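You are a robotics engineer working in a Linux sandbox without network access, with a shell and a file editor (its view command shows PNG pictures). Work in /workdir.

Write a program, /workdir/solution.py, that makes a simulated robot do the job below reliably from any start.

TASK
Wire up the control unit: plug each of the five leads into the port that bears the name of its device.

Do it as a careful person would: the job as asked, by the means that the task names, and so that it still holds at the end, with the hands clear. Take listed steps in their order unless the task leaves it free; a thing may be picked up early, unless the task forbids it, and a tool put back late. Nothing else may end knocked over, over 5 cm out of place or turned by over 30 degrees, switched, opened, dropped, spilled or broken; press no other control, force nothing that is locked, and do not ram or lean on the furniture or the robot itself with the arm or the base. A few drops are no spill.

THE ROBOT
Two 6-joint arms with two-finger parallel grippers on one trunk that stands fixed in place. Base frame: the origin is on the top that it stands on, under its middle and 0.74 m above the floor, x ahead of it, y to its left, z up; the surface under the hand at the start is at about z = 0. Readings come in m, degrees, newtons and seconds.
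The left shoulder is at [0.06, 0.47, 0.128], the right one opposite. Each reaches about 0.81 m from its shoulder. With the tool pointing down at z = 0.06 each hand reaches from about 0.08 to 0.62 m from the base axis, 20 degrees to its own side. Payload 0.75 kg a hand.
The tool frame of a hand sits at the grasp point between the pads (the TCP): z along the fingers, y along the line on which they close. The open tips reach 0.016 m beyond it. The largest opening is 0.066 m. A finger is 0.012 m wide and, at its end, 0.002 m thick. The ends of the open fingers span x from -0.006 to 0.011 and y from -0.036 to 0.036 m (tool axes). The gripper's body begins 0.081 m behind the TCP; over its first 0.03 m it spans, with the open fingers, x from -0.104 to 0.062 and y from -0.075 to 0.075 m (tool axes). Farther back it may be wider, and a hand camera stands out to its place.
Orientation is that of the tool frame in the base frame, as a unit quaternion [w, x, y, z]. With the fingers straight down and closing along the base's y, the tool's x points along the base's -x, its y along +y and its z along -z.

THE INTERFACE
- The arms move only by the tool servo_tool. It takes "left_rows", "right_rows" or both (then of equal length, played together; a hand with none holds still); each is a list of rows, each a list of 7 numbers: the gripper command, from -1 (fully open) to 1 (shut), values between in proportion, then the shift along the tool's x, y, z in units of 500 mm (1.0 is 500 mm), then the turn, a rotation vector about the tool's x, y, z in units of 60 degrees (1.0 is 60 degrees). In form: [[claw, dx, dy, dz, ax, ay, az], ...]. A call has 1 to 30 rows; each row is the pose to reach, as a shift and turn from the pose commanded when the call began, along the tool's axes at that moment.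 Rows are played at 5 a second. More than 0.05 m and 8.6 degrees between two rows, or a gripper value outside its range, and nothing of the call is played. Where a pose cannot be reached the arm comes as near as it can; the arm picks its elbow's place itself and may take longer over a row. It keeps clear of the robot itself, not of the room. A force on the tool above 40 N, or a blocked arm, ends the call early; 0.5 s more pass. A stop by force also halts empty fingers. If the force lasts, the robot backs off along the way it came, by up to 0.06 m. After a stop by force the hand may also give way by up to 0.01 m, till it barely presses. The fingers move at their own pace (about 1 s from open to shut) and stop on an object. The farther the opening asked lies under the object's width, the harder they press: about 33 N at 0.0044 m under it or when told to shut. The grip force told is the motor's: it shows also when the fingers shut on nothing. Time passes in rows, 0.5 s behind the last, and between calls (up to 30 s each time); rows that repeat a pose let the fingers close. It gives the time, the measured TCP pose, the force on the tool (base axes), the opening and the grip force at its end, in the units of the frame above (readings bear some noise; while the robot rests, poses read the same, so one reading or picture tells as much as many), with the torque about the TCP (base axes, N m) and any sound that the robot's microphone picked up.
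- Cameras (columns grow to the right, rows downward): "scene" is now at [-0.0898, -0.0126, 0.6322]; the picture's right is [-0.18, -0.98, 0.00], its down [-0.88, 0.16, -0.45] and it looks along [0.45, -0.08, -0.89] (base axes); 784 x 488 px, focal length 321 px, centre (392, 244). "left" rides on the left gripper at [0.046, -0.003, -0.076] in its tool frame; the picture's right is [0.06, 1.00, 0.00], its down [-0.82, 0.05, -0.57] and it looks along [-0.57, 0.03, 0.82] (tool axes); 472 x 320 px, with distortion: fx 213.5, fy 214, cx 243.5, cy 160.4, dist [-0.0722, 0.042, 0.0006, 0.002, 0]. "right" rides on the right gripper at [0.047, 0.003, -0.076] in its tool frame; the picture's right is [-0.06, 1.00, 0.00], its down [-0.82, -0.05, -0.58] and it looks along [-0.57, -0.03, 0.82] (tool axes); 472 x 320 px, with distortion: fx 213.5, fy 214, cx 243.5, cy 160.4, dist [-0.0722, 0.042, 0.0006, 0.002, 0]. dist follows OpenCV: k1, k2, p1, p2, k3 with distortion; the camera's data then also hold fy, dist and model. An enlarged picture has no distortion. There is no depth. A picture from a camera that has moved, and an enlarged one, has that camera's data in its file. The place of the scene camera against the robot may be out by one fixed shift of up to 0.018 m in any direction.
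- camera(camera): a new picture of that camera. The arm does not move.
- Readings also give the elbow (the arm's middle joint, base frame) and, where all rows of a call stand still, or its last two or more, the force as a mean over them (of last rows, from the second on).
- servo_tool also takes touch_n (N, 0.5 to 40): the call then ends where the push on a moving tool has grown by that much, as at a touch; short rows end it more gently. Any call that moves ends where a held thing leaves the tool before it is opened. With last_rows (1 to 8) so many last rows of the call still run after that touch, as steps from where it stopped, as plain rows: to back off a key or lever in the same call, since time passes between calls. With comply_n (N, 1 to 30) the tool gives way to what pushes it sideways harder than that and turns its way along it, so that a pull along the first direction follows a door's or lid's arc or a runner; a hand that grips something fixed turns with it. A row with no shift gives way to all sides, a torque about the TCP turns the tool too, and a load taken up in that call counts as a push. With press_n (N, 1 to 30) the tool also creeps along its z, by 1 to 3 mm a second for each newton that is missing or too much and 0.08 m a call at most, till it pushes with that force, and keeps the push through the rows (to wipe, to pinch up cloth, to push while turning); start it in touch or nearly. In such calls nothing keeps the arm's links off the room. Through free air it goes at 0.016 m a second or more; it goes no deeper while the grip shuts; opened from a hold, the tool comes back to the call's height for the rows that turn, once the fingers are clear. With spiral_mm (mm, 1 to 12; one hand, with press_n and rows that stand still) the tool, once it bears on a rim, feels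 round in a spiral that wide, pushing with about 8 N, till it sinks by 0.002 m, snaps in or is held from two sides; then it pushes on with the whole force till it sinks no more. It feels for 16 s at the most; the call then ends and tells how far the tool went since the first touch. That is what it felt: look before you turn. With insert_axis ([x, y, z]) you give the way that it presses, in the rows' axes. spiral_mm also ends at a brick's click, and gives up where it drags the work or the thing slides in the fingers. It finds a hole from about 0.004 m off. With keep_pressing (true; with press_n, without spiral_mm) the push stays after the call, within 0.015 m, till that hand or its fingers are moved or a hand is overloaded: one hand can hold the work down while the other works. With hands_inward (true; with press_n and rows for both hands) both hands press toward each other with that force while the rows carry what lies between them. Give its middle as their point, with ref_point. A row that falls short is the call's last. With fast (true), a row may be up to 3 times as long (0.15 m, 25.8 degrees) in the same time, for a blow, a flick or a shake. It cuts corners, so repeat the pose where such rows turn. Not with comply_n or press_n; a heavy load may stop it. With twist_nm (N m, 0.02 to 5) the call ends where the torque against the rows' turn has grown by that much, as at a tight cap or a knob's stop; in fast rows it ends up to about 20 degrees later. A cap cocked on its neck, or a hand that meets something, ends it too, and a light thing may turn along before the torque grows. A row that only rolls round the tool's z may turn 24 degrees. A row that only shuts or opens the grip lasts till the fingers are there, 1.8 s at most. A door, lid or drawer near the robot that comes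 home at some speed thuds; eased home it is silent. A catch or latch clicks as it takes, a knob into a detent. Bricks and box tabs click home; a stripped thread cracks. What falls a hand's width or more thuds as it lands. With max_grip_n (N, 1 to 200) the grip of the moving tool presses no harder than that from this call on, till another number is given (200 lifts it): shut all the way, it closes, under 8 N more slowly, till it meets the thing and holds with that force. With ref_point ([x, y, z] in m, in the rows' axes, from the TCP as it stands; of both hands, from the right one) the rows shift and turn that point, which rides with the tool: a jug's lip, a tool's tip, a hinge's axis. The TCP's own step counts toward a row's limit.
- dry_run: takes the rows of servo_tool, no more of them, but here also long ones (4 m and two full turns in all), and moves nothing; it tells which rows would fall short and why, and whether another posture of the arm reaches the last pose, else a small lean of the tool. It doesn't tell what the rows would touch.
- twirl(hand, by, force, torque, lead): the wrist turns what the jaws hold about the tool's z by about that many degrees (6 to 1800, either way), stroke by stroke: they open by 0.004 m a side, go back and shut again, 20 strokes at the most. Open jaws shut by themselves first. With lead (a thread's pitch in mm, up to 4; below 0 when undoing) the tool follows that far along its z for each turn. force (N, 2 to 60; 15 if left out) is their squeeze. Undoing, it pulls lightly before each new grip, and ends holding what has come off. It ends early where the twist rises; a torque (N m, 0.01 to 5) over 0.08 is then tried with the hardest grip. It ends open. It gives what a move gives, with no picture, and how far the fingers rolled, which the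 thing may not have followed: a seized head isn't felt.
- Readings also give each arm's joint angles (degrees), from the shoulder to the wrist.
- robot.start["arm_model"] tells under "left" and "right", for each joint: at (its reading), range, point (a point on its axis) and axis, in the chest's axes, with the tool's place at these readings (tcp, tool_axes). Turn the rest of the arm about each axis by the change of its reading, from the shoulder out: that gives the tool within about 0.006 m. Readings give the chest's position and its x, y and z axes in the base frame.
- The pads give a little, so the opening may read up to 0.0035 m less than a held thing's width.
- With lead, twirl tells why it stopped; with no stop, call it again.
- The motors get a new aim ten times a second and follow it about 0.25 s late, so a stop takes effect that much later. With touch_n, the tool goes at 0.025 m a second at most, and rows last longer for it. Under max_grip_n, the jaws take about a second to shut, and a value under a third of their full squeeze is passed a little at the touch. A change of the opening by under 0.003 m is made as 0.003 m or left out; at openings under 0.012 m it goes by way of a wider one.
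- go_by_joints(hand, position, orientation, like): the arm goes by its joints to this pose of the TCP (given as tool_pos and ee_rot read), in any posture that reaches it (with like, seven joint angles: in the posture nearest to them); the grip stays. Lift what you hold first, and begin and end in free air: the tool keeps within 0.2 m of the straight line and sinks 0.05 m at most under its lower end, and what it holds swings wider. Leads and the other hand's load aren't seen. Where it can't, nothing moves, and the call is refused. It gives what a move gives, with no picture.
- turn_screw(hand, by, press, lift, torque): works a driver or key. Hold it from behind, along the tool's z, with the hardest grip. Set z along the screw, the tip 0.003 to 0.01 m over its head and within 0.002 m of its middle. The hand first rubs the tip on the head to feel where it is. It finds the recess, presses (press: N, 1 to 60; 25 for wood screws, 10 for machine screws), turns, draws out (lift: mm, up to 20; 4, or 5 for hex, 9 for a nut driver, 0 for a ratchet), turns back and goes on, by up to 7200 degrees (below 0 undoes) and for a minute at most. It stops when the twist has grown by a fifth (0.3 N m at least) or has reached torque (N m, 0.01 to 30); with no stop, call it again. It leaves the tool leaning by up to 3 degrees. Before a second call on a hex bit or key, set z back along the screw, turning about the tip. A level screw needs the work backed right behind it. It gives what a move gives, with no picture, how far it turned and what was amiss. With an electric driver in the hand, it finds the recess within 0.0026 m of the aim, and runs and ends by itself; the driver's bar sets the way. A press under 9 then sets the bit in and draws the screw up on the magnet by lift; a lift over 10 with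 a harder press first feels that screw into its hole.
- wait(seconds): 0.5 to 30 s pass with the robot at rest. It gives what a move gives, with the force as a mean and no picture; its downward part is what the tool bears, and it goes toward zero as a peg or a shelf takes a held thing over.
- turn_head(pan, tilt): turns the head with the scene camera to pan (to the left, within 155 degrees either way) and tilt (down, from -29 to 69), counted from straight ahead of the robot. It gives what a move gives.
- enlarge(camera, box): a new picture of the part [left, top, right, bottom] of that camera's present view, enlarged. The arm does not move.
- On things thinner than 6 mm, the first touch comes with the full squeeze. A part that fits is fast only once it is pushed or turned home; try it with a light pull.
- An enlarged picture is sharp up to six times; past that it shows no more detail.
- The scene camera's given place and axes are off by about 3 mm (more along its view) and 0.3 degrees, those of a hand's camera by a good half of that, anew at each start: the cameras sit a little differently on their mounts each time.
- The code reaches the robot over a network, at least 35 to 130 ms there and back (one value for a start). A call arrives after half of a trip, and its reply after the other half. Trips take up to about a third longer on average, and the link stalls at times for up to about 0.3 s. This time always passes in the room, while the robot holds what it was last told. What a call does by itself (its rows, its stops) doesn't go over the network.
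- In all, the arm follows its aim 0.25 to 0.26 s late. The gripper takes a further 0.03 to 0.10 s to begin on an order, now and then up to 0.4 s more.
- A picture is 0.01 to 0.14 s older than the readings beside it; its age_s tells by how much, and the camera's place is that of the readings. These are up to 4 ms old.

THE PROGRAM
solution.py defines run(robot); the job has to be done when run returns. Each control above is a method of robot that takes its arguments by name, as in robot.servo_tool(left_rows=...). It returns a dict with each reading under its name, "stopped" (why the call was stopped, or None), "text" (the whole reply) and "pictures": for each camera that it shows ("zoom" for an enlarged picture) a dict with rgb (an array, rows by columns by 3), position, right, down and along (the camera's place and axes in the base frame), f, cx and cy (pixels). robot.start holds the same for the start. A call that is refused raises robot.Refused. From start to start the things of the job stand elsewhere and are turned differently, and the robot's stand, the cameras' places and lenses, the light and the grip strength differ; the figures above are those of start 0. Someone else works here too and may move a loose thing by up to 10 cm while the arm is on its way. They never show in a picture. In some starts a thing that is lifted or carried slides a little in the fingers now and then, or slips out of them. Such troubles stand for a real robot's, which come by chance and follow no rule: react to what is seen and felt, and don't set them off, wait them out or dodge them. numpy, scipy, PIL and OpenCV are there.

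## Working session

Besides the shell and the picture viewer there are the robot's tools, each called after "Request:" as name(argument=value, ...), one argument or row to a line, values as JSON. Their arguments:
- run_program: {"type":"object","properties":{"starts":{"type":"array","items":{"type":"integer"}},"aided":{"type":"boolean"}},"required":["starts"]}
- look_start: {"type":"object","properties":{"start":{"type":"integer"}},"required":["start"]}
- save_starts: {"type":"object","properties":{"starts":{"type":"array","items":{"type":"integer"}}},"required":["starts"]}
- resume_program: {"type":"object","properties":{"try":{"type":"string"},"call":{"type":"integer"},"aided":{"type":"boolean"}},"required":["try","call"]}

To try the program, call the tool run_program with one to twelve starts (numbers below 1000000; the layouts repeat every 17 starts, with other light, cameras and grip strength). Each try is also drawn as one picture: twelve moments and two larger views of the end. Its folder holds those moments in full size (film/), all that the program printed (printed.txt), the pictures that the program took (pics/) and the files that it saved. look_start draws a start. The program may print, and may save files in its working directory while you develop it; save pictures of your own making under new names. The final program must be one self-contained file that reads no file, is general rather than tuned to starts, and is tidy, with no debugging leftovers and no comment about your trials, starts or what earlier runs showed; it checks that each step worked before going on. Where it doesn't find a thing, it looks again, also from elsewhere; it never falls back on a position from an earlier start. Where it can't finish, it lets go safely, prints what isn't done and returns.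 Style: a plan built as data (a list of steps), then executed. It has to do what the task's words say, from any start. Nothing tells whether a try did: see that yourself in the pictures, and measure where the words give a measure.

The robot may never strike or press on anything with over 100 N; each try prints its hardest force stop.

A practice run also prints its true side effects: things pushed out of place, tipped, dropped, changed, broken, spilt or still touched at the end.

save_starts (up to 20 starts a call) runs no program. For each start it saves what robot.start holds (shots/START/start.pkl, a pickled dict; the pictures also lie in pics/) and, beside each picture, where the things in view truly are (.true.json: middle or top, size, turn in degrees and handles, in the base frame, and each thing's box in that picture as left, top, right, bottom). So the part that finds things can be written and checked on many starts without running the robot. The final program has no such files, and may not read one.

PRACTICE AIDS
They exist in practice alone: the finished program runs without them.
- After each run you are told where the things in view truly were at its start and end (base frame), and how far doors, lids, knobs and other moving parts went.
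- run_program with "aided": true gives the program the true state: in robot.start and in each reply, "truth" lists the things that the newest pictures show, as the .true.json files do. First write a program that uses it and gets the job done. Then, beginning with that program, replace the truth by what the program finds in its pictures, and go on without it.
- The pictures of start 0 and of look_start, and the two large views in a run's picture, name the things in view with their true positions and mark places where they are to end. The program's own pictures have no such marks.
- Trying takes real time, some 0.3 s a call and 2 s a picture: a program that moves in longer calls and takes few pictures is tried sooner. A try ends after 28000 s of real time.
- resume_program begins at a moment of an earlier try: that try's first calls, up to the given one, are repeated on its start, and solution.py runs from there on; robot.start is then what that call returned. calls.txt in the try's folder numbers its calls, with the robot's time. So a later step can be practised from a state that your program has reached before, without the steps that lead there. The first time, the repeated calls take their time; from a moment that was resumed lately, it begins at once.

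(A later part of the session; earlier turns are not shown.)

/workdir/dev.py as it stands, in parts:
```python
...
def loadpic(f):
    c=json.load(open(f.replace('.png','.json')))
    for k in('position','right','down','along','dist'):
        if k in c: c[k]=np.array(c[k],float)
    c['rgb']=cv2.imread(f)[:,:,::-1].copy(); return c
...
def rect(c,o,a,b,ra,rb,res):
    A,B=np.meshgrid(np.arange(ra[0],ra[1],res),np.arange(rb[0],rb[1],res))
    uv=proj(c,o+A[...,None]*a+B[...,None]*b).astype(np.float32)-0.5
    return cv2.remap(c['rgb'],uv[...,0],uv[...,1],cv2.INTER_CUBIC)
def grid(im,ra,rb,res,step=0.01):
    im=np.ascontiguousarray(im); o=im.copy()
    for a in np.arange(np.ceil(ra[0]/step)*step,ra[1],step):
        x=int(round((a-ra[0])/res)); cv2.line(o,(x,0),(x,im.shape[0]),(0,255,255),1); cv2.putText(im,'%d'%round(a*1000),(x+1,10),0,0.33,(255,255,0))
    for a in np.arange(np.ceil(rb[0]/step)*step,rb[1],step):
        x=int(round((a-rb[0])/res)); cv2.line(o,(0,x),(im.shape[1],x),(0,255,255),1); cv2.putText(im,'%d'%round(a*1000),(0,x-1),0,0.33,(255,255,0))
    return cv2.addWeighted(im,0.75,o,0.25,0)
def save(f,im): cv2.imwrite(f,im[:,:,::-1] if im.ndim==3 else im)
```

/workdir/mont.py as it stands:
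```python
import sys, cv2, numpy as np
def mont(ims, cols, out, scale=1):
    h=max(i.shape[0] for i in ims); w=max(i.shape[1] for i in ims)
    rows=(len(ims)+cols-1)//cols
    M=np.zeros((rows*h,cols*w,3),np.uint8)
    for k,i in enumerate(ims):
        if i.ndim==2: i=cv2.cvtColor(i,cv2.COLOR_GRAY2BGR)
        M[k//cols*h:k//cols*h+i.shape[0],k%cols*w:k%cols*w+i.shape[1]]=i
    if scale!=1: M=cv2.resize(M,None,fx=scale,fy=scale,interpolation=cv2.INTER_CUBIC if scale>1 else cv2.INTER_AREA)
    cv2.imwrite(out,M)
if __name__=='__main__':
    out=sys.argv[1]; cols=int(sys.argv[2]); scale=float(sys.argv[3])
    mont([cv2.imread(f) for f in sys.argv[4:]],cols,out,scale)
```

View /workdir/view/a.png

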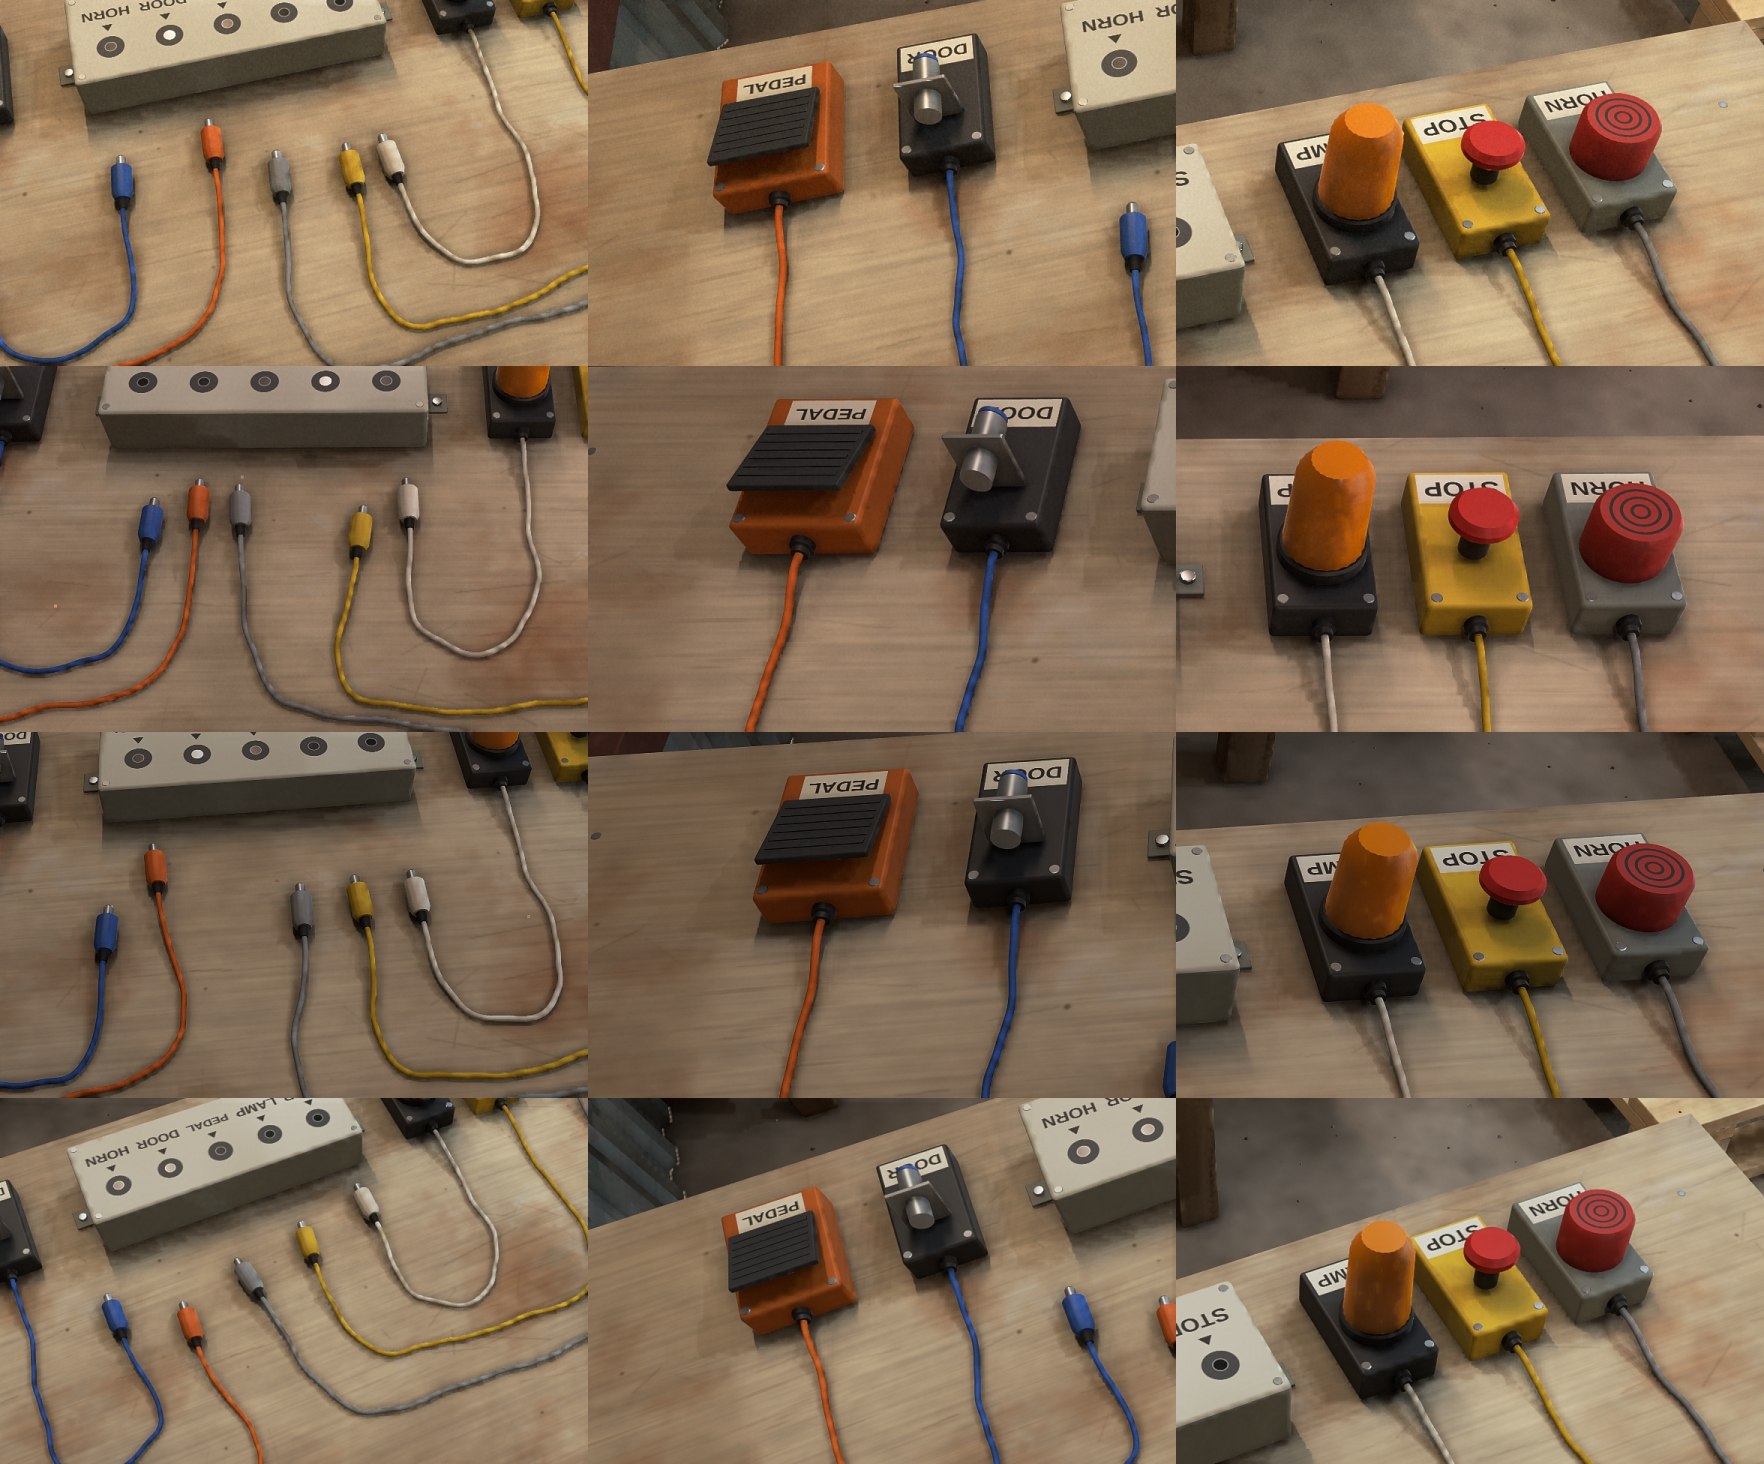

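```bash
cd /workdir; cat > t6.py <<'E'
from dev import *
from mont import mont
from scipy.optimize import least_squares
from scipy import ndimage as ndi
def coarse(c):
    res=0.002; ra=(0.2,0.8); rb=(-0.45,0.45)
    g=np.log(rect(c,np.array([0,0,0.05]),np.array([1.,0,0]),np.array([0,1.,0]),ra,rb,res).astype(np.float32).mean(2)+8)
    r=np.hypot(*np.mgrid[-11:12,-11:12])*res
    i=((r>0.006)&(r<0.0115)).astype(np.float32); o=((r>0.015)&(r<0.019)).astype(np.float32)
    m=lambda k,g=g:cv2.filter2D(g,-1,k/k.sum())
    resp=m(o)-m(i)-1.0*np.sqrt(np.maximum(m(o,g*g)-m(o)**2,0))
    best=(-9,)
    for a in np.radians(np.arange(-45,46,1.5)):
        for sp in(0.0545,0.056,0.0575):
            s=sum(ndi.shift(resp,(-k*sp*np.cos(a)/res,k*sp*np.sin(a)/res),order=0,cval=-1) for k in range(-2,3))/5
            j=np.unravel_index(s.argmax(),s.shape)
            if s[j]>best[0]: best=(s[j],ra[0]+j[1]*res,rb[0]+j[0]*res,a,sp)
    return best
acc=[];out={}
for s in range(17,29):
    d=f'runs/007_start{s}'; b=coarse(loadpic(d+'/pics/003_scene.png')); c=loadpic(d+'/pics/004_zoom.png')
    o=np.array([b[1],b[2],0.05]); a=b[3]; sp=0.056
    for it in range(3):
        ev=np.array([np.cos(a),np.sin(a),0]); eu=np.array([-np.sin(a),np.cos(a),0]); C=[];Rr=[]
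        for k in range(-2,3):
            res=0.0001; im=rect(c,o+k*sp*eu,eu,ev,(-0.0175,0.01751),(-0.0175,0.01751),res).astype(float).mean(2)
            m=im<(np.median(im[:20])+im[175,70:100].mean())/2; l,n=ndi.label(ndi.binary_fill_holes(m)); m=l==l[175,175]
            yy,xx=np.nonzero(m); C.append(o+k*sp*eu+(xx.mean()*res-0.0175)*eu+(yy.mean()*res-0.0175)*ev); Rr.append((xx.std()*2*res,yy.std()*2*res))
        C=np.array(C); o=C.mean(0); dd=np.arange(-2,3)@(C-o)/10; sp=np.linalg.norm(dd); a=np.arctan2(-dd[0],dd[1])
    T=pickle.load(open(d+'/truth.pkl','rb'))
    print(s,np.round(b,3),'sp %.2f'%(sp*1000),'r',np.mean(Rr,0)*56/sp,'yaw',np.degrees(a-T['a']).round(2),(o-T['o'])[:2]*1000)
    k=sp/0.056; ra=(-0.17,0.17); rb=(-0.05,0.08)
    acc.append(rect(c,o,eu*k,ev*k,ra,rb,0.0002).astype(float)); out[s]=(o,a,sp)
pickle.dump(out,open('units.pkl','wb'))
im=np.mean(acc,0); np.save('top.npy',im)
save('view/a.png',grid(im.astype(np.uint8),ra,rb,0.0002))
E
python3 t6.py
```

```text
Traceback (most recent call last):
  File "/workdir/t6.py", line 21, in <module>
    d=f'runs/007_start{s}'; b=coarse(loadpic(d+'/pics/003_scene.png')); c=loadpic(d+'/pics/004_zoom.png')
                                     ~~~~~~~^^^^^^^^^^^^^^^^^^^^^^^^^
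  File "/workdir/dev.py", line 4, in loadpic
    c=json.load(open(f.replace('.png','.json')))
                ~~~~^^^^^^^^^^^^^^^^^^^^^^^^^^^
FileNotFoundError: [Errno 2] No such file or directory: 'runs/007_start17/pics/003_scene.json'
```

View /workdir/view/a.png

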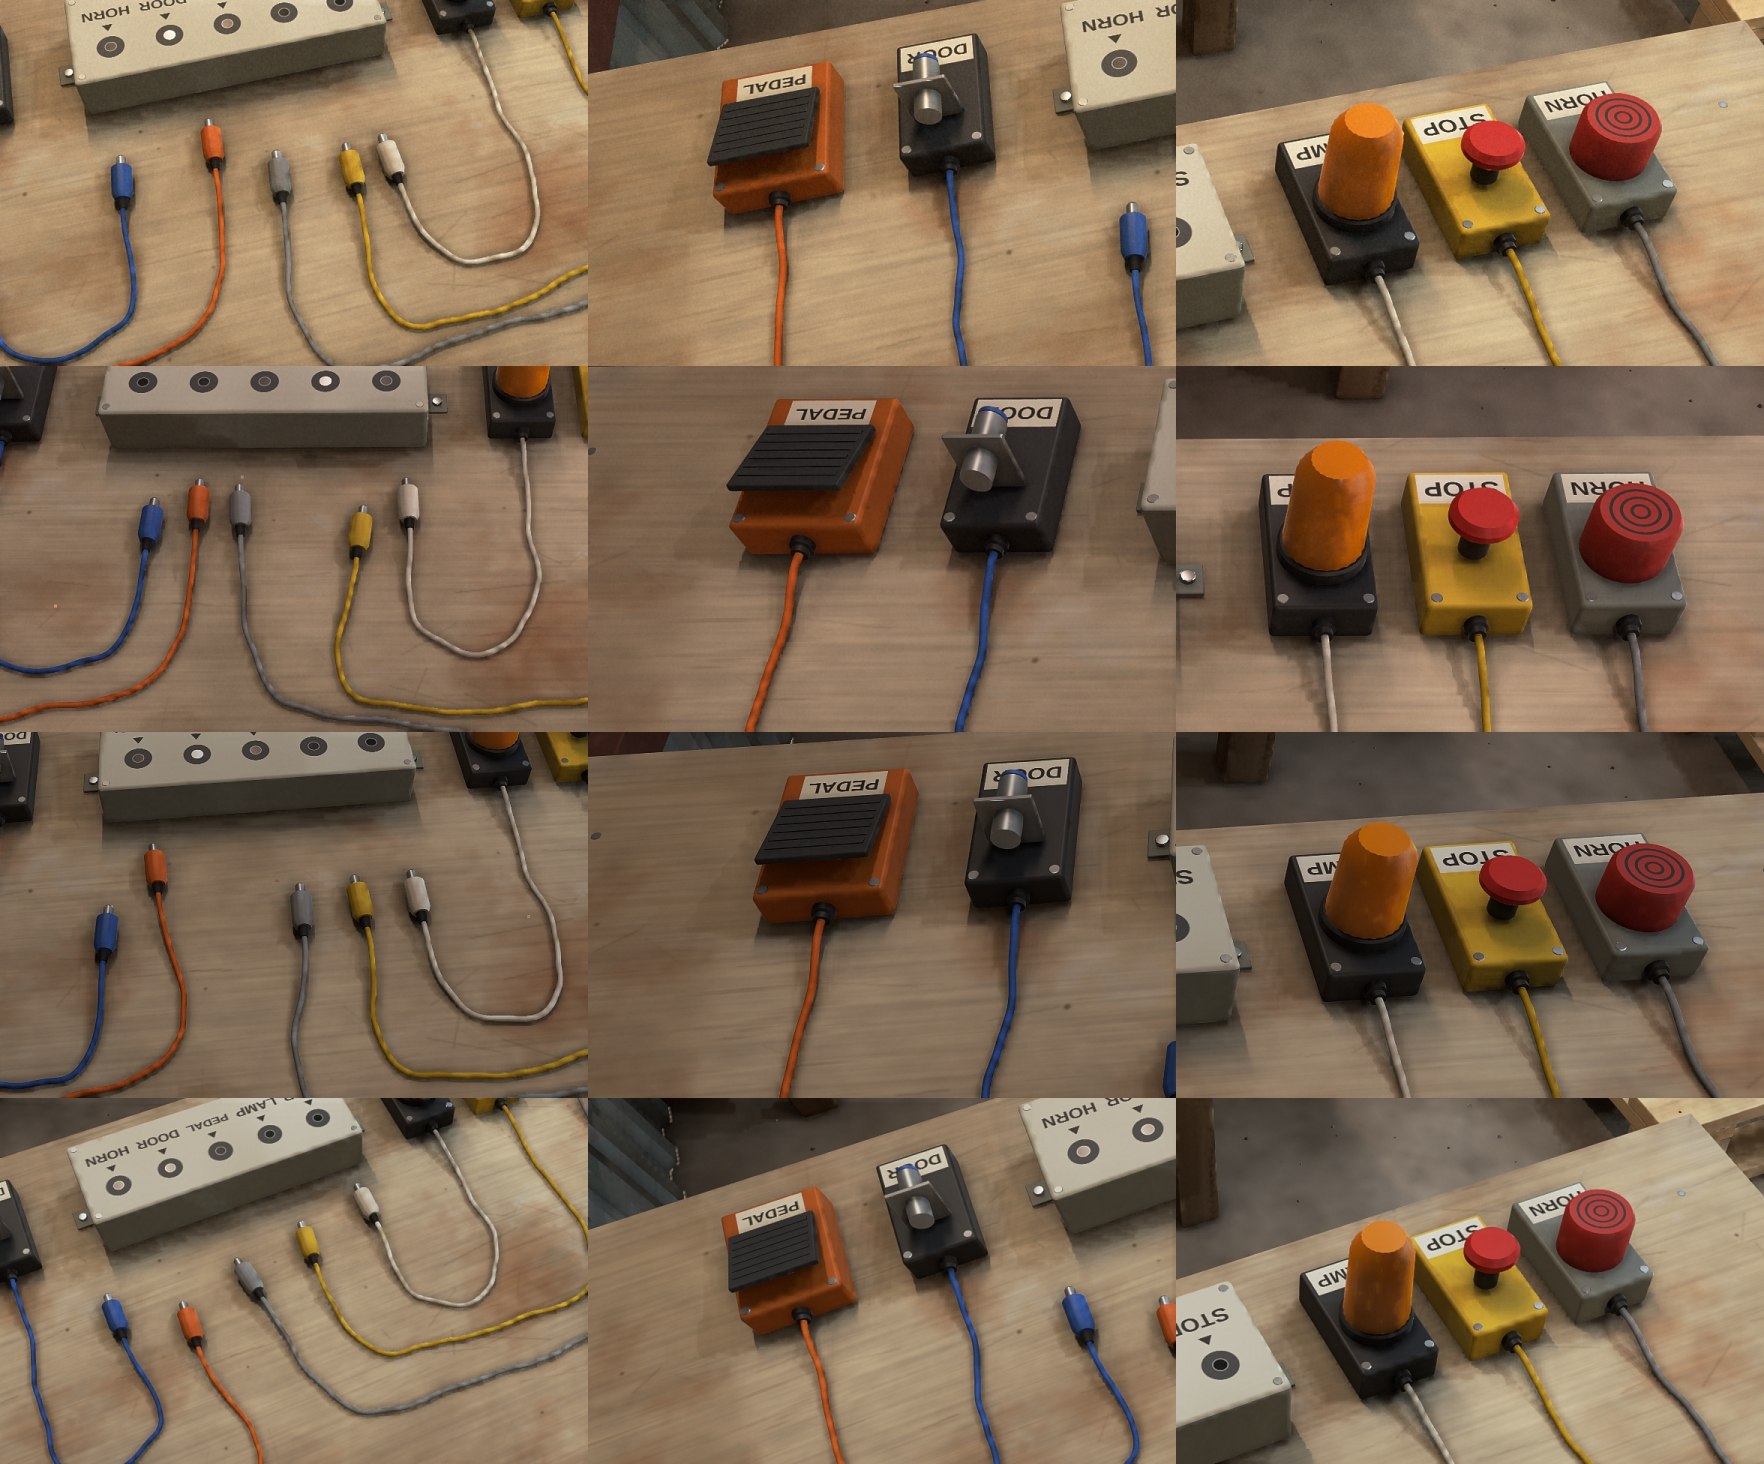

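```bash
cd /workdir; ls runs/007_start17/pics | tr '\n' ' '; sed -i "s|loadpic(d+'/pics/003_scene.png')|loadpic(sorted(glob.glob(d+'/pics/*scene.png'))[-1])|; s|loadpic(d+'/pics/004_zoom.png')|loadpic(sorted(glob.glob(d+'/pics/*zoom.png'))[0])|" t6.py; python3 t6.py
```

```text
000_left.json 000_left.png 000_right.json 000_right.png 000_scene.json 000_scene.png 004_scene.json 004_scene.png 005_zoom.json 005_zoom.png 006_zoom.json 006_zoom.png 007_zoom.json 007_zoom.png 008_zoom.json 008_zoom.png 17 [0.777 0.45  0.018 0.209 0.058] sp 56.68 r [13.0917 13.041 ] yaw -5.79 [ 7.0373 -9.1608]
18 [0.754 0.452 0.03  0.157 0.058] sp 56.81 r [13.1092 13.1018] yaw -5.76 [-2.2297 11.6043]
19 [ 0.801  0.458  0.028 -0.105  0.056] sp 55.82 r [13.0917 13.0216] yaw -5.92 [-16.5581  -2.7494]
20 [ 0.88   0.494  0.074 -0.052  0.056] sp 56.21 r [13.1151 13.0197] yaw -5.92 [ 3.4679 11.1244]
21 [0.957 0.494 0.018 0.026 0.056] sp 56.46 r [13.1349 13.1455] yaw -5.47 [-8.3857 -1.8444]
22 [ 0.94   0.508 -0.012  0.052  0.056] sp 56.01 r [13.1331 13.0361] yaw -6.25 [ 0.3692 -7.7166]
23 [ 0.73   0.512  0.054 -0.026  0.056] sp 56.50 r [13.0848 12.9954] yaw -5.64 [ -1.0252 -14.346 ]
24 [0.846 0.442 0.024 0.209 0.056] sp 55.93 r [13.0963 12.9672] yaw -5.48 [3.8072 0.5797]
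25 [0.76  0.464 0.028 0.236 0.056] sp 56.37 r [13.0851 13.0338] yaw -5.62 [-9.6658 12.104 ]
26 [ 0.745  0.49  -0.02   0.105  0.056] sp 56.36 r [13.0726 12.9942] yaw -5.65 [ 7.2508 -5.9075]
27 [ 0.854  0.5   -0.012  0.131  0.056] sp 56.07 r [13.1118 12.9672] yaw -5.98 [-6.1337  9.5668]
28 [0.817 0.466 0.006 0.183 0.056] sp 56.41 r [13.108  13.0666] yaw -6.35 [  6.6348 -11.2619]
```

View /workdir/view/a.png

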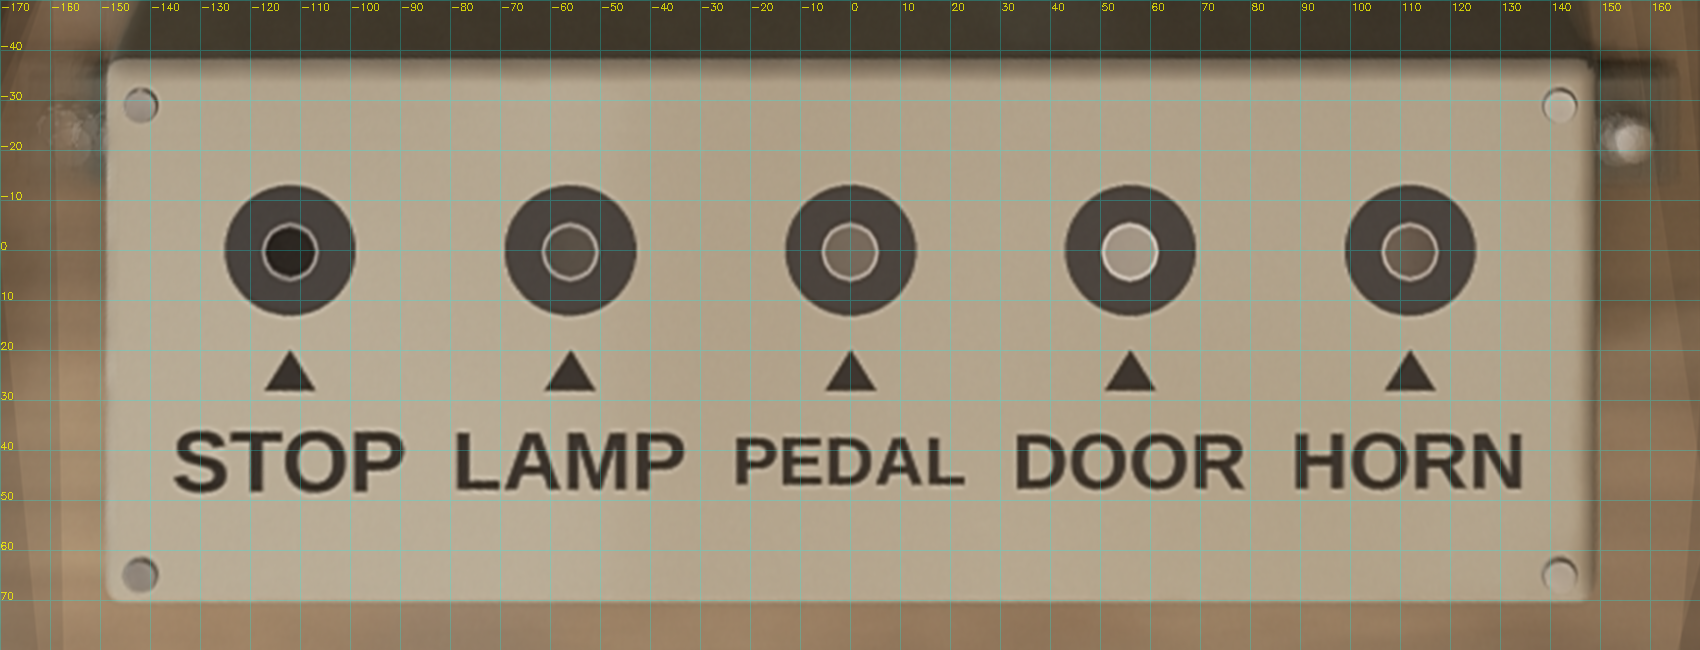

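```bash
cd /workdir; python3 - <<'E'
from dev import *
from mont import mont
c=loadpic('runs/004_start0/pics/008_zoom.png'); print({k:v for k,v in c.items() if k!='rgb'})
a=np.radians(18); d=np.array([np.cos(a),np.sin(a),0]); n=np.array([-np.sin(a),np.cos(a),0])
ra=(-0.04,0.04); rb=(-0.02,0.02)
im=grid(rect(c,np.array([0.256,0.104,0.0095]),-d,n,ra,rb,0.00006),ra,rb,0.00006,0.002)
c=loadpic('runs/005_start0/pics/031_zoom.png')
im2=cv2.resize((255*(c['rgb']/255.)**0.7).astype(np.uint8)[60:260,120:400],None,fx=3,fy=3,interpolation=cv2.INTER_CUBIC)
mont([im[:,:,::-1],im2[:,:,::-1]],1,'view/a.png')
E
```

```text
{'position': array([0.2432, 0.1048, 0.1402]), 'right': array([ 0.3469, -0.9372,  0.0375]), 'down': array([-0.9359, -0.3484, -0.051 ]), 'along': array([ 0.0608, -0.0174, -0.998 ]), 'f': 583.7, 'cx': 232.3, 'cy': 167.7, 'age_s': 0.028}
```

View /workdir/view/a.png

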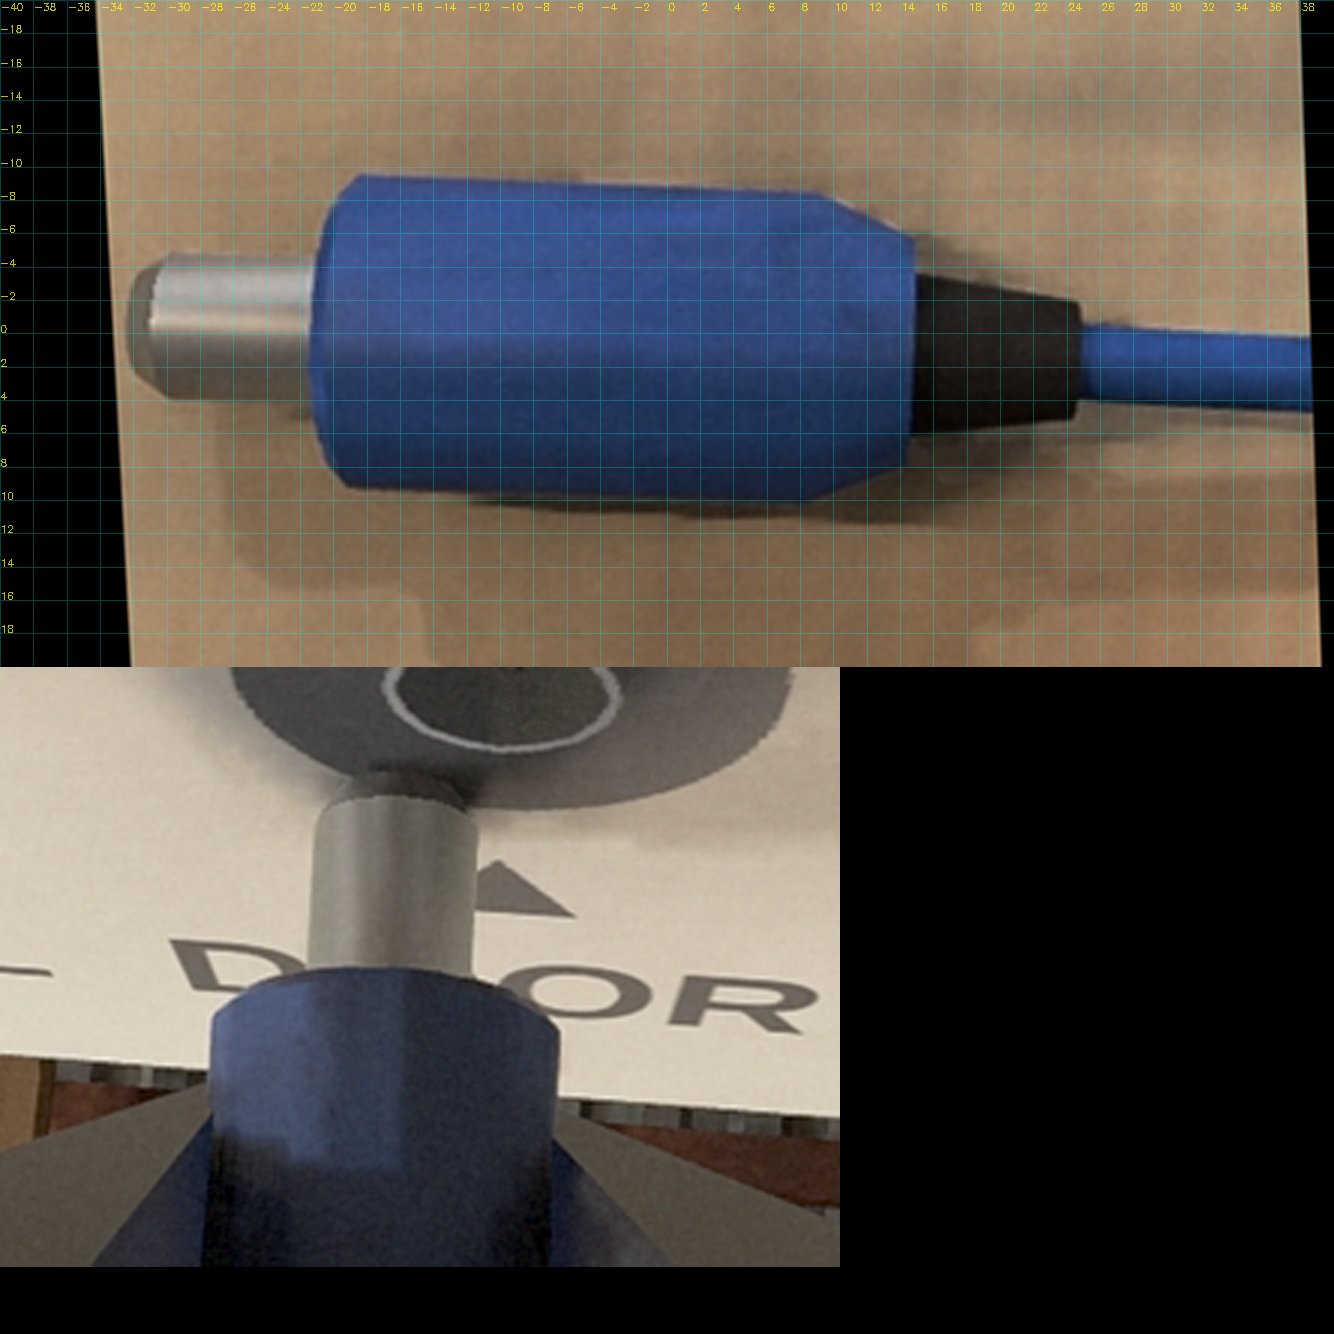

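```bash
cd /workdir; cat > vis.py <<'E'
import cv2
import numpy as np
from scipy.spatial.transform import Rotation

MM = 1e-3
UP = np.array([0.0, 0.0, 1.0])
PITCH, RING_R, UNIT_TOP = 56 * MM, 13.05 * MM, 50 * MM

def unit(v):
    return v / np.linalg.norm(v, axis=-1, keepdims=True)

def turn(vector):
    return Rotation.from_rotvec(vector).as_matrix()

def turn_of(matrix):
    return Rotation.from_matrix(matrix).as_rotvec()

def frame(axes=np.eye(3), origin=(0, 0, 0)):
    pose = np.eye(4)
    pose[:3, :3], pose[:3, 3] = axes, origin
    return pose

def apply(pose, points):
    return np.asarray(points) @ pose[:3, :3].T + pose[:3, 3]

inv = np.linalg.inv

def nudge(step, pivot):
    """The motion made of a shift step[:3] and a turn step[3:] about the pivot."""
    axes = turn(step[3:])
    return frame(axes, pivot - axes @ pivot + step[:3])

class View:
    def __init__(self, picture):
        self.rgb = np.asarray(picture["rgb"], np.float32)
        self.log = np.log(self.rgb + 12)
        self.grey = np.log(self.rgb.mean(2) + 12)
        u, _, vt = np.linalg.svd(np.column_stack([picture[k] for k in ("right", "down", "along")]))
        self.pose = frame(u @ vt, picture["position"])
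        self.f = float(picture["f"])
        self.centre = np.array([picture["cx"], picture["cy"]]) - 0.5
        self.size = np.array(self.grey.shape[::-1])
        self.dist = picture.get('dist')

    def pixels(self, points):
        xy = points[..., :2] / np.maximum(points[..., 2:], 1e-3)
        if self.dist is not None:
            k1,k2,p1,p2,k3=self.dist; x,y=xy[...,0],xy[...,1]; r=x*x+y*y; g=1+k1*r+k2*r*r
            xy=np.stack([x*g+2*p1*x*y+p2*(r+2*x*x), y*g+p1*(r+2*y*y)+2*p2*x*y],-1)
        return self.centre + self.f * xy

    def inside(self, pixels, margin=2):
        return np.all((pixels >= margin) & (pixels <= self.size - 1 - margin), axis=-1)

def sample(image, pixels):
    """Bilinear samples of an image at an array of pixels of any shape."""
    flat = np.clip(pixels, -1e4, 1e4).astype(np.float32).reshape(-1, 2)
    count = len(flat)
    flat = np.pad(flat, ((0, -count % 1024), (0, 0))).reshape(-1, 1024, 2)
    values = cv2.remap(image, flat, None, cv2.INTER_LINEAR, borderMode=cv2.BORDER_REPLICATE)
    return values.reshape((-1,) + image.shape[2:])[:count].reshape(pixels.shape[:-1] + image.shape[2:])

def port_centre(k):
    return np.array([0.0, (k - 2) * PITCH, 0.0])

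def panel_edges():
    """Points on the outlines of the rings and arrows, with normals from dark to light."""
    angle = np.linspace(0, 2 * np.pi, 48, endpoint=False)
    normals = [np.column_stack([np.cos(angle), np.sin(angle), 0 * angle])]
    points = [RING_R * normals[0]]
    arrow = np.array([[19.9, 0, 0], [28.1, -5.3, 0], [28.1, 5.3, 0]]) * MM
    for a, b in zip(arrow, np.roll(arrow, -1, 0)):
        points.append(a + np.outer([0.3, 0.5, 0.7], b - a))
        normals.append(np.tile(unit(np.cross(b - a, UP)), (3, 1)))
    points, normals = np.vstack(points), np.vstack(normals)
    return np.vstack([points + port_centre(k) for k in range(5)]), np.tile(normals, (5, 1))

EDGE_POINTS, EDGE_NORMALS = panel_edges()

def edge_profiles(image, pixels, normals, reach):
    """Slope of the image across each edge, at half-pixel steps within +-reach."""
    offsets = np.arange(-reach - 1, reach + 1.01, 0.5)
    tangents = normals[:, ::-1] * [1, -1]
    line = pixels[:, None] + offsets[:, None] * normals[:, None]
    values = sum(sample(image, line + t * tangents[:, None]) for t in (-1, 0, 1)) / 3
    return offsets[2:-2], (values[:, 4:] + values[:, 3:-1] - values[:, 1:-3] - values[:, :-4]) / 2

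def peaks(offsets, strength, reach):
    rows = np.arange(len(strength))
    best = np.argmax(strength * np.exp(-0.5 * (offsets / reach) ** 2), 1)
    inner = np.clip(best, 1, len(offsets) - 2)
    a, b, c = (strength[rows, inner + k] for k in (-1, 0, 1))
    shift = np.clip(0.5 * (a - c) / np.minimum(a - 2 * b + c, -1e-6), -1, 1)
    return offsets[inner] + 0.5 * shift, np.where(best == inner, b, 0)

def image_normals(view, points, tangents, outward):
    pixels = view.pixels(points)
    along = unit(view.pixels(points + 1e-4 * tangents) - pixels + 1e-9)
    normals = along[:, ::-1] * [1, -1]
    side = np.sum(normals * (view.pixels(points + 1e-4 * outward) - pixels), 1)
    return pixels, normals * np.where(side < 0, -1, 1)[:, None]

def robust_step(jacobian, residual, weight, scale, prior_step, prior_sigma):
    step = np.zeros(jacobian.shape[1])
    for widen in (4, 2, 1.4, 1, 1):
        error = (residual - jacobian @ step) / (scale * widen)
        w = weight / (1 + error ** 2) ** 2 / scale ** 2
        hessian = jacobian.T @ (w[:, None] * jacobian) + np.diag(prior_sigma ** -2.0)
        step = np.linalg.solve(hessian, jacobian.T @ (w * residual) + prior_step / prior_sigma ** 2)
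    return step, hessian

def fit_panel(views, panel, pivot, sigma, reaches=(3, 2, 1, 0.5, 0.5)):
    """Refine the panel's pose in the camera's frame; reaches are in mm."""
    state = np.zeros(6)
    for reach_mm in reaches:
        pose = nudge(state, pivot) @ panel
        points, outward = apply(pose, EDGE_POINTS), EDGE_NORMALS @ pose[:3, :3].T
        parts, seen, found = [], np.zeros(len(points), bool), np.zeros(len(points), bool)
        for view in views:
            pixels, normals = image_normals(view, points, np.cross(pose[:3, 2], outward), outward)
            keep = view.inside(pixels, 3)
            if not keep.any():
                continue
            reach = max(2.0, np.ceil(reach_mm * MM * view.f / np.median(np.linalg.norm(points[keep], axis=1))))
            offset, strength = peaks(*edge_profiles(view.grey, pixels[keep], normals[keep], reach), reach)
            jacobian = np.column_stack([
                np.sum((view.pixels(apply(nudge(1e-5 * e, pivot), points[keep])) - pixels[keep]) * normals[keep], 1) / 1e-5
                for e in np.eye(6)])
            weight = np.clip((strength - 0.08) / 0.15, 0, 1)
            parts.append((jacobian, offset, weight, np.full(len(offset), max(0.4, reach / 5))))
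            seen |= keep
            found[keep] |= (weight > 0.3) & (abs(offset) < max(1.0, 0.25 * MM * view.f / np.median(points[keep, 2])))
        if not parts:
            return panel, np.zeros(5)
        step, hess = robust_step(*(np.concatenate(p) for p in zip(*parts)), -state, sigma)
        state += step
    return nudge(state, pivot) @ panel, found.reshape(5, -1).mean(1)

def search_panel(view, panel, pivot, sigma, count=6000, keep=4):
    """The poses near the expected one in which rings and arrows best fit the picture."""
    rng = np.random.default_rng(0)
    angle = np.linspace(0, 2 * np.pi, 10, endpoint=False)
    spokes = np.column_stack([np.cos(angle), np.sin(angle), 0 * angle])
    dark = np.vstack([9.5 * MM * spokes, [[25.3 * MM, 0, 0]] * 2])
    light = np.vstack([17 * MM * spokes, [[25.3 * MM, 9 * MM, 0], [25.3 * MM, -9 * MM, 0]]])
    pairs = apply(panel, np.stack([np.vstack([p + port_centre(k) for k in range(5)]) for p in (dark, light)])) - pivot
    image = cv2.GaussianBlur(view.grey, (0, 0), 1.0)

    def score(steps):
        moved = np.einsum("nij,abj->nabi", turn(steps[:, 3:]), pairs) + (pivot + steps[:, :3])[:, None, None]
        pixels = view.pixels(moved)
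        values = sample(image, pixels)
        contrast = np.clip(values[:, 1] - values[:, 0], -0.4, 0.4) * view.inside(pixels).all(1)
        return contrast.sum(1) - 0.15 * np.sum((steps / sigma) ** 2, 1)

    steps = rng.normal(size=(count, 6)) * sigma
    seeds = steps[np.argsort(-score(steps))[:40]]
    for spread in (0.4, 0.25, 0.15, 0.1, 0.05):
        steps = seeds[:, None] + rng.normal(size=(len(seeds), 60, 6)) * sigma * spread
        steps[:, 0] = seeds
        scores = score(steps.reshape(-1, 6)).reshape(len(seeds), -1)
        seeds = steps[np.arange(len(seeds)), scores.argmax(1)]
    return [nudge(seeds[i], pivot) @ panel for i in np.argsort(-scores.max(1))[:keep]]

# The plug's outline: distance from the tip, radius (mm).
PLUG_SIDES = [((2.2, 4.4), (10.0, 4.4), 8), ((14.5, 9.3), (39.0, 9.3), 14), ((41.0, 8.95), (45.0, 7.35), 3), ((47.5, 4.7), (55.0, 3.65), 5)]
PLUG_ARCS = [(0.0, 3.0), (13.0, 9.4), (46.0, 7.0), (56.0, 3.5)]

def plug_outline(tip, axis):
    """Edge points of a plug as seen from the origin; axis runs from the lead to the tip."""
    facing = unit(-tip + axis * (tip @ axis))
    side = np.cross(axis, facing)
    distance = -tip @ facing
    camera_at = tip @ axis
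    points, tangents, outward, groups = [], [], [], []
    for (s0, r0), (s1, r1), count in PLUG_SIDES:
        s, r = np.linspace(s0, s1, count)[:, None] * MM, np.linspace(r0, r1, count)[:, None] * MM
        for sign in (-1, 1):
            radial = facing * r / distance + sign * side * np.sqrt(1 - (r / distance) ** 2)
            points.append(tip - s * axis + r * radial)
            tangents.append(unit(-(s1 - s0) * axis + (r1 - r0) * radial))
            outward.append(radial)
    for s, r in PLUG_ARCS:
        angle = np.linspace(-0.6, 0.6, 7)[:, None] * (0.75 if s == 13 or s==46 else 1)
        if s == 46 and camera_at > s * MM:
            r = 4.9
        if s == 56 and camera_at > s * MM:
            r = 2.3
        radial = np.cos(angle) * facing + np.sin(angle) * side
        points.append(tip - s * MM * axis + r * MM * radial)
        tangents.append(np.cross(axis, radial))
        outward.append(np.tile(axis if s < 20 else -axis, (7, 1)))
    groups = np.concatenate([np.full(len(p), i) for i, p in enumerate(points)])
    return np.vstack(points), np.vstack(tangents), np.vstack(outward), groups

def fit_plug(views, tip, axis, sigma, reaches=(2, 1.2, 0.7, 0.4, 0.4), debug=None):
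    """Refine a plug's tip and axis in the camera's frame.
    sigma: along, sideways, depth, swing, tilt."""
    facing = unit(-tip + axis * (tip @ axis))
    side = np.cross(axis, facing)
    middle = tip - 0.026 * axis

    def placed(x):
        a = unit(axis + x[3] * side + x[4] * facing)
        return middle + x[0] * axis + x[1] * side + x[2] * facing + 0.026 * a, a

    state = np.zeros(5)
    for reach_mm in reaches:
        points, tangents, outward, groups = plug_outline(*placed(state))
        shifted = [plug_outline(*placed(state + 1e-5 * e))[0] for e in np.eye(5)]
        parts, found, seen = [], np.zeros(len(points), bool), np.zeros(len(points), bool)
        for view in views:
            pixels, normals = image_normals(view, points, tangents, outward)
            keep = view.inside(pixels, 3)
            if not keep.any():
                continue
            per_mm = MM * view.f / np.linalg.norm(middle)
            reach = max(2.0, np.ceil(reach_mm * per_mm))
            offsets, slope = edge_profiles(view.log, pixels[keep], normals[keep], reach)
            grey = slope.mean(2)
            strength = np.sqrt(grey ** 2 + 3 * np.var(slope, 2))
            strength = strength / (strength + 0.3)
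            for g in np.unique(groups[keep]):
                rows = groups[keep] == g
                strength[rows] = 0.5 * strength[rows] + 0.5 * strength[rows].mean(0)
            offset, level = peaks(offsets, strength, reach)
            jacobian = np.column_stack([np.sum((view.pixels(p[keep]) - pixels[keep]) * normals[keep], 1) / 1e-5 for p in shifted])
            weight = np.clip((level - 0.1) / 0.25, 0, 1)
            parts.append((jacobian, offset, weight, np.full(len(offset), max(0.6, reach / 3))))
            seen |= keep
            found[keep] |= (weight > 0.3) & (abs(offset) < max(1.0, 0.35 * per_mm))
            if debug is not None: debug[id(view)]=(pixels[keep],normals[keep],offset,weight,groups[keep])
        if not parts:
            return tip, axis, 0.0
        step, _ = robust_step(*(np.concatenate(p) for p in zip(*parts)), -state, sigma)
        state += step
    return (*placed(state), found[seen].mean())
E
cat >> dev.py <<'E'
def draw(view,panel=None,plug=None,k=2):
    import vis
    im=cv2.resize((255*(view.rgb/255.)**0.75).astype(np.uint8),None,fx=k,fy=k,interpolation=cv2.INTER_CUBIC)
    if panel is not None:
        for p in view.pixels(vis.apply(panel,vis.EDGE_POINTS)):
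            if np.abs(p).max()<5000: cv2.circle(im,tuple(((p+.5)*k*16-8).astype(int)),14,(0,255,0),-1,cv2.LINE_AA,4)
    if plug is not None:
        for p in view.pixels(vis.plug_outline(*plug)[0]):
            if np.abs(p).max()<5000: cv2.circle(im,tuple(((p+.5)*k*16-8).astype(int)),16,(255,0,255),-1,cv2.LINE_AA,4)
    return np.ascontiguousarray(im[:,:,::-1])
E
cat > t7.py <<'E'
from dev import *
from vis import *
from mont import mont
import time
a=np.radians(18); U=frame(turn([0,0,a]),[0.4436,0.0275,0.05]); ims=[]
sig=np.r_[[0.008]*3,[0.05]*3]; piv=np.array([0,-0.005,0.088])
for w,z,C in(('004_start0/pics/025_left','004_start0/pics/026_zoom',[0.426,0.080,0.090]),('005_start0/pics/027_left','005_start0/pics/028_zoom',[0.429,0.077,0.078]),('005_start0/pics/032_left','005_start0/pics/031_zoom',[0.441,0.08,0.078])):
    vw=View(loadpic(f'runs/{w}.png')); vz=View(loadpic(f'runs/{z}.png')); t=time.time()
    P0=inv(vw.pose)@U
    R=[fit_panel([vw],P,piv,sig) for P in search_panel(vw,P0,piv,sig)]
    P,q=max(R,key=lambda r:r[1].sum()); P,q=fit_panel([vw,vz],P,piv,sig,(1,.5,.3,.3))
    D=U@inv(P)@inv(vw.pose)
    print(q,'rot err',np.degrees(turn_of(D[:3,:3])),'cam in U',inv(P)[:3,3],time.time()-t)
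    tip=apply(inv(vw.pose),np.array(C)-[0,0,0.028]); ax=-vw.pose[2,:3]
    tip,ax,g=fit_plug([vw],tip,ax,np.array([.005,.005,.003,.1,.1]),(5,3,2,1))
    dbg={}
    tip,ax,g=fit_plug([vw,vz],tip,ax,np.array([.005,.005,.003,.1,.1]),debug=dbg)
    print('  tip cam',tip,ax,g,'in U',(apply(inv(P),tip)-port_centre(3))*1000,inv(P)[:3,:3]@ax,time.time()-t)
    px,n,off,wt,gr=dbg[id(vz)]; print('  ',[(int(k),round(float(np.median(off[gr==k])),2)) for k in np.unique(gr)])
    ims+=[draw(vw,P,(tip,ax)),draw(vz,P,(tip,ax))]
mont(ims,2,'view/a.png',0.8)
E
python3 t7.py
```

```text
[0.0175 0.807  1.     0.9123 1.    ] rot err [-2.2083  0.0272  7.3517] cam in U [-0.0944  0.0608  0.0556] 0.42504143714904785
  tip cam [ 0.0036 -0.0379  0.0946] [ 0.066  -0.9947  0.0788] 1.0 in U [-2.388  -1.3588 11.889 ] [ 0.0175 -0.0185 -0.9997] 0.4629940986633301
   [(0, 0.37), (1, 0.47), (2, -0.18), (3, -0.09), (8, -0.12), (9, 0.3)]
[0.0175 0.807  1.     0.8246 1.    ] rot err [-2.2282 -0.068   7.301 ] cam in U [-0.0922  0.0578  0.0427] 0.36897778511047363
  tip cam [ 0.0036 -0.0375  0.0971] [ 0.0639 -0.985   0.1603] 0.9090909090909091 in U [ 2.6786 -5.4074  0.2135] [ 0.1082 -0.0338 -0.9935] 0.40621161460876465
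   [(0, 0.72), (1, 1.12), (2, 0.02), (3, 0.11), (8, 0.01), (9, 0.1)]
[0.     0.5789 1.     0.9298 0.9474] rot err [-2.2659  0.0154  7.3005] cam in U [-0.08    0.0583  0.0414] 0.33994603157043457
  tip cam [ 0.0032 -0.0373  0.0971] [ 0.0478 -0.9882  0.1458] 0.875 in U [15.261  -5.8716  0.2108] [ 0.1039 -0.0573 -0.9929] 0.37537217140197754
   [(0, 0.48), (1, 1.7), (2, 0.45), (3, 0.43), (8, -0.36), (9, -0.07)]
```

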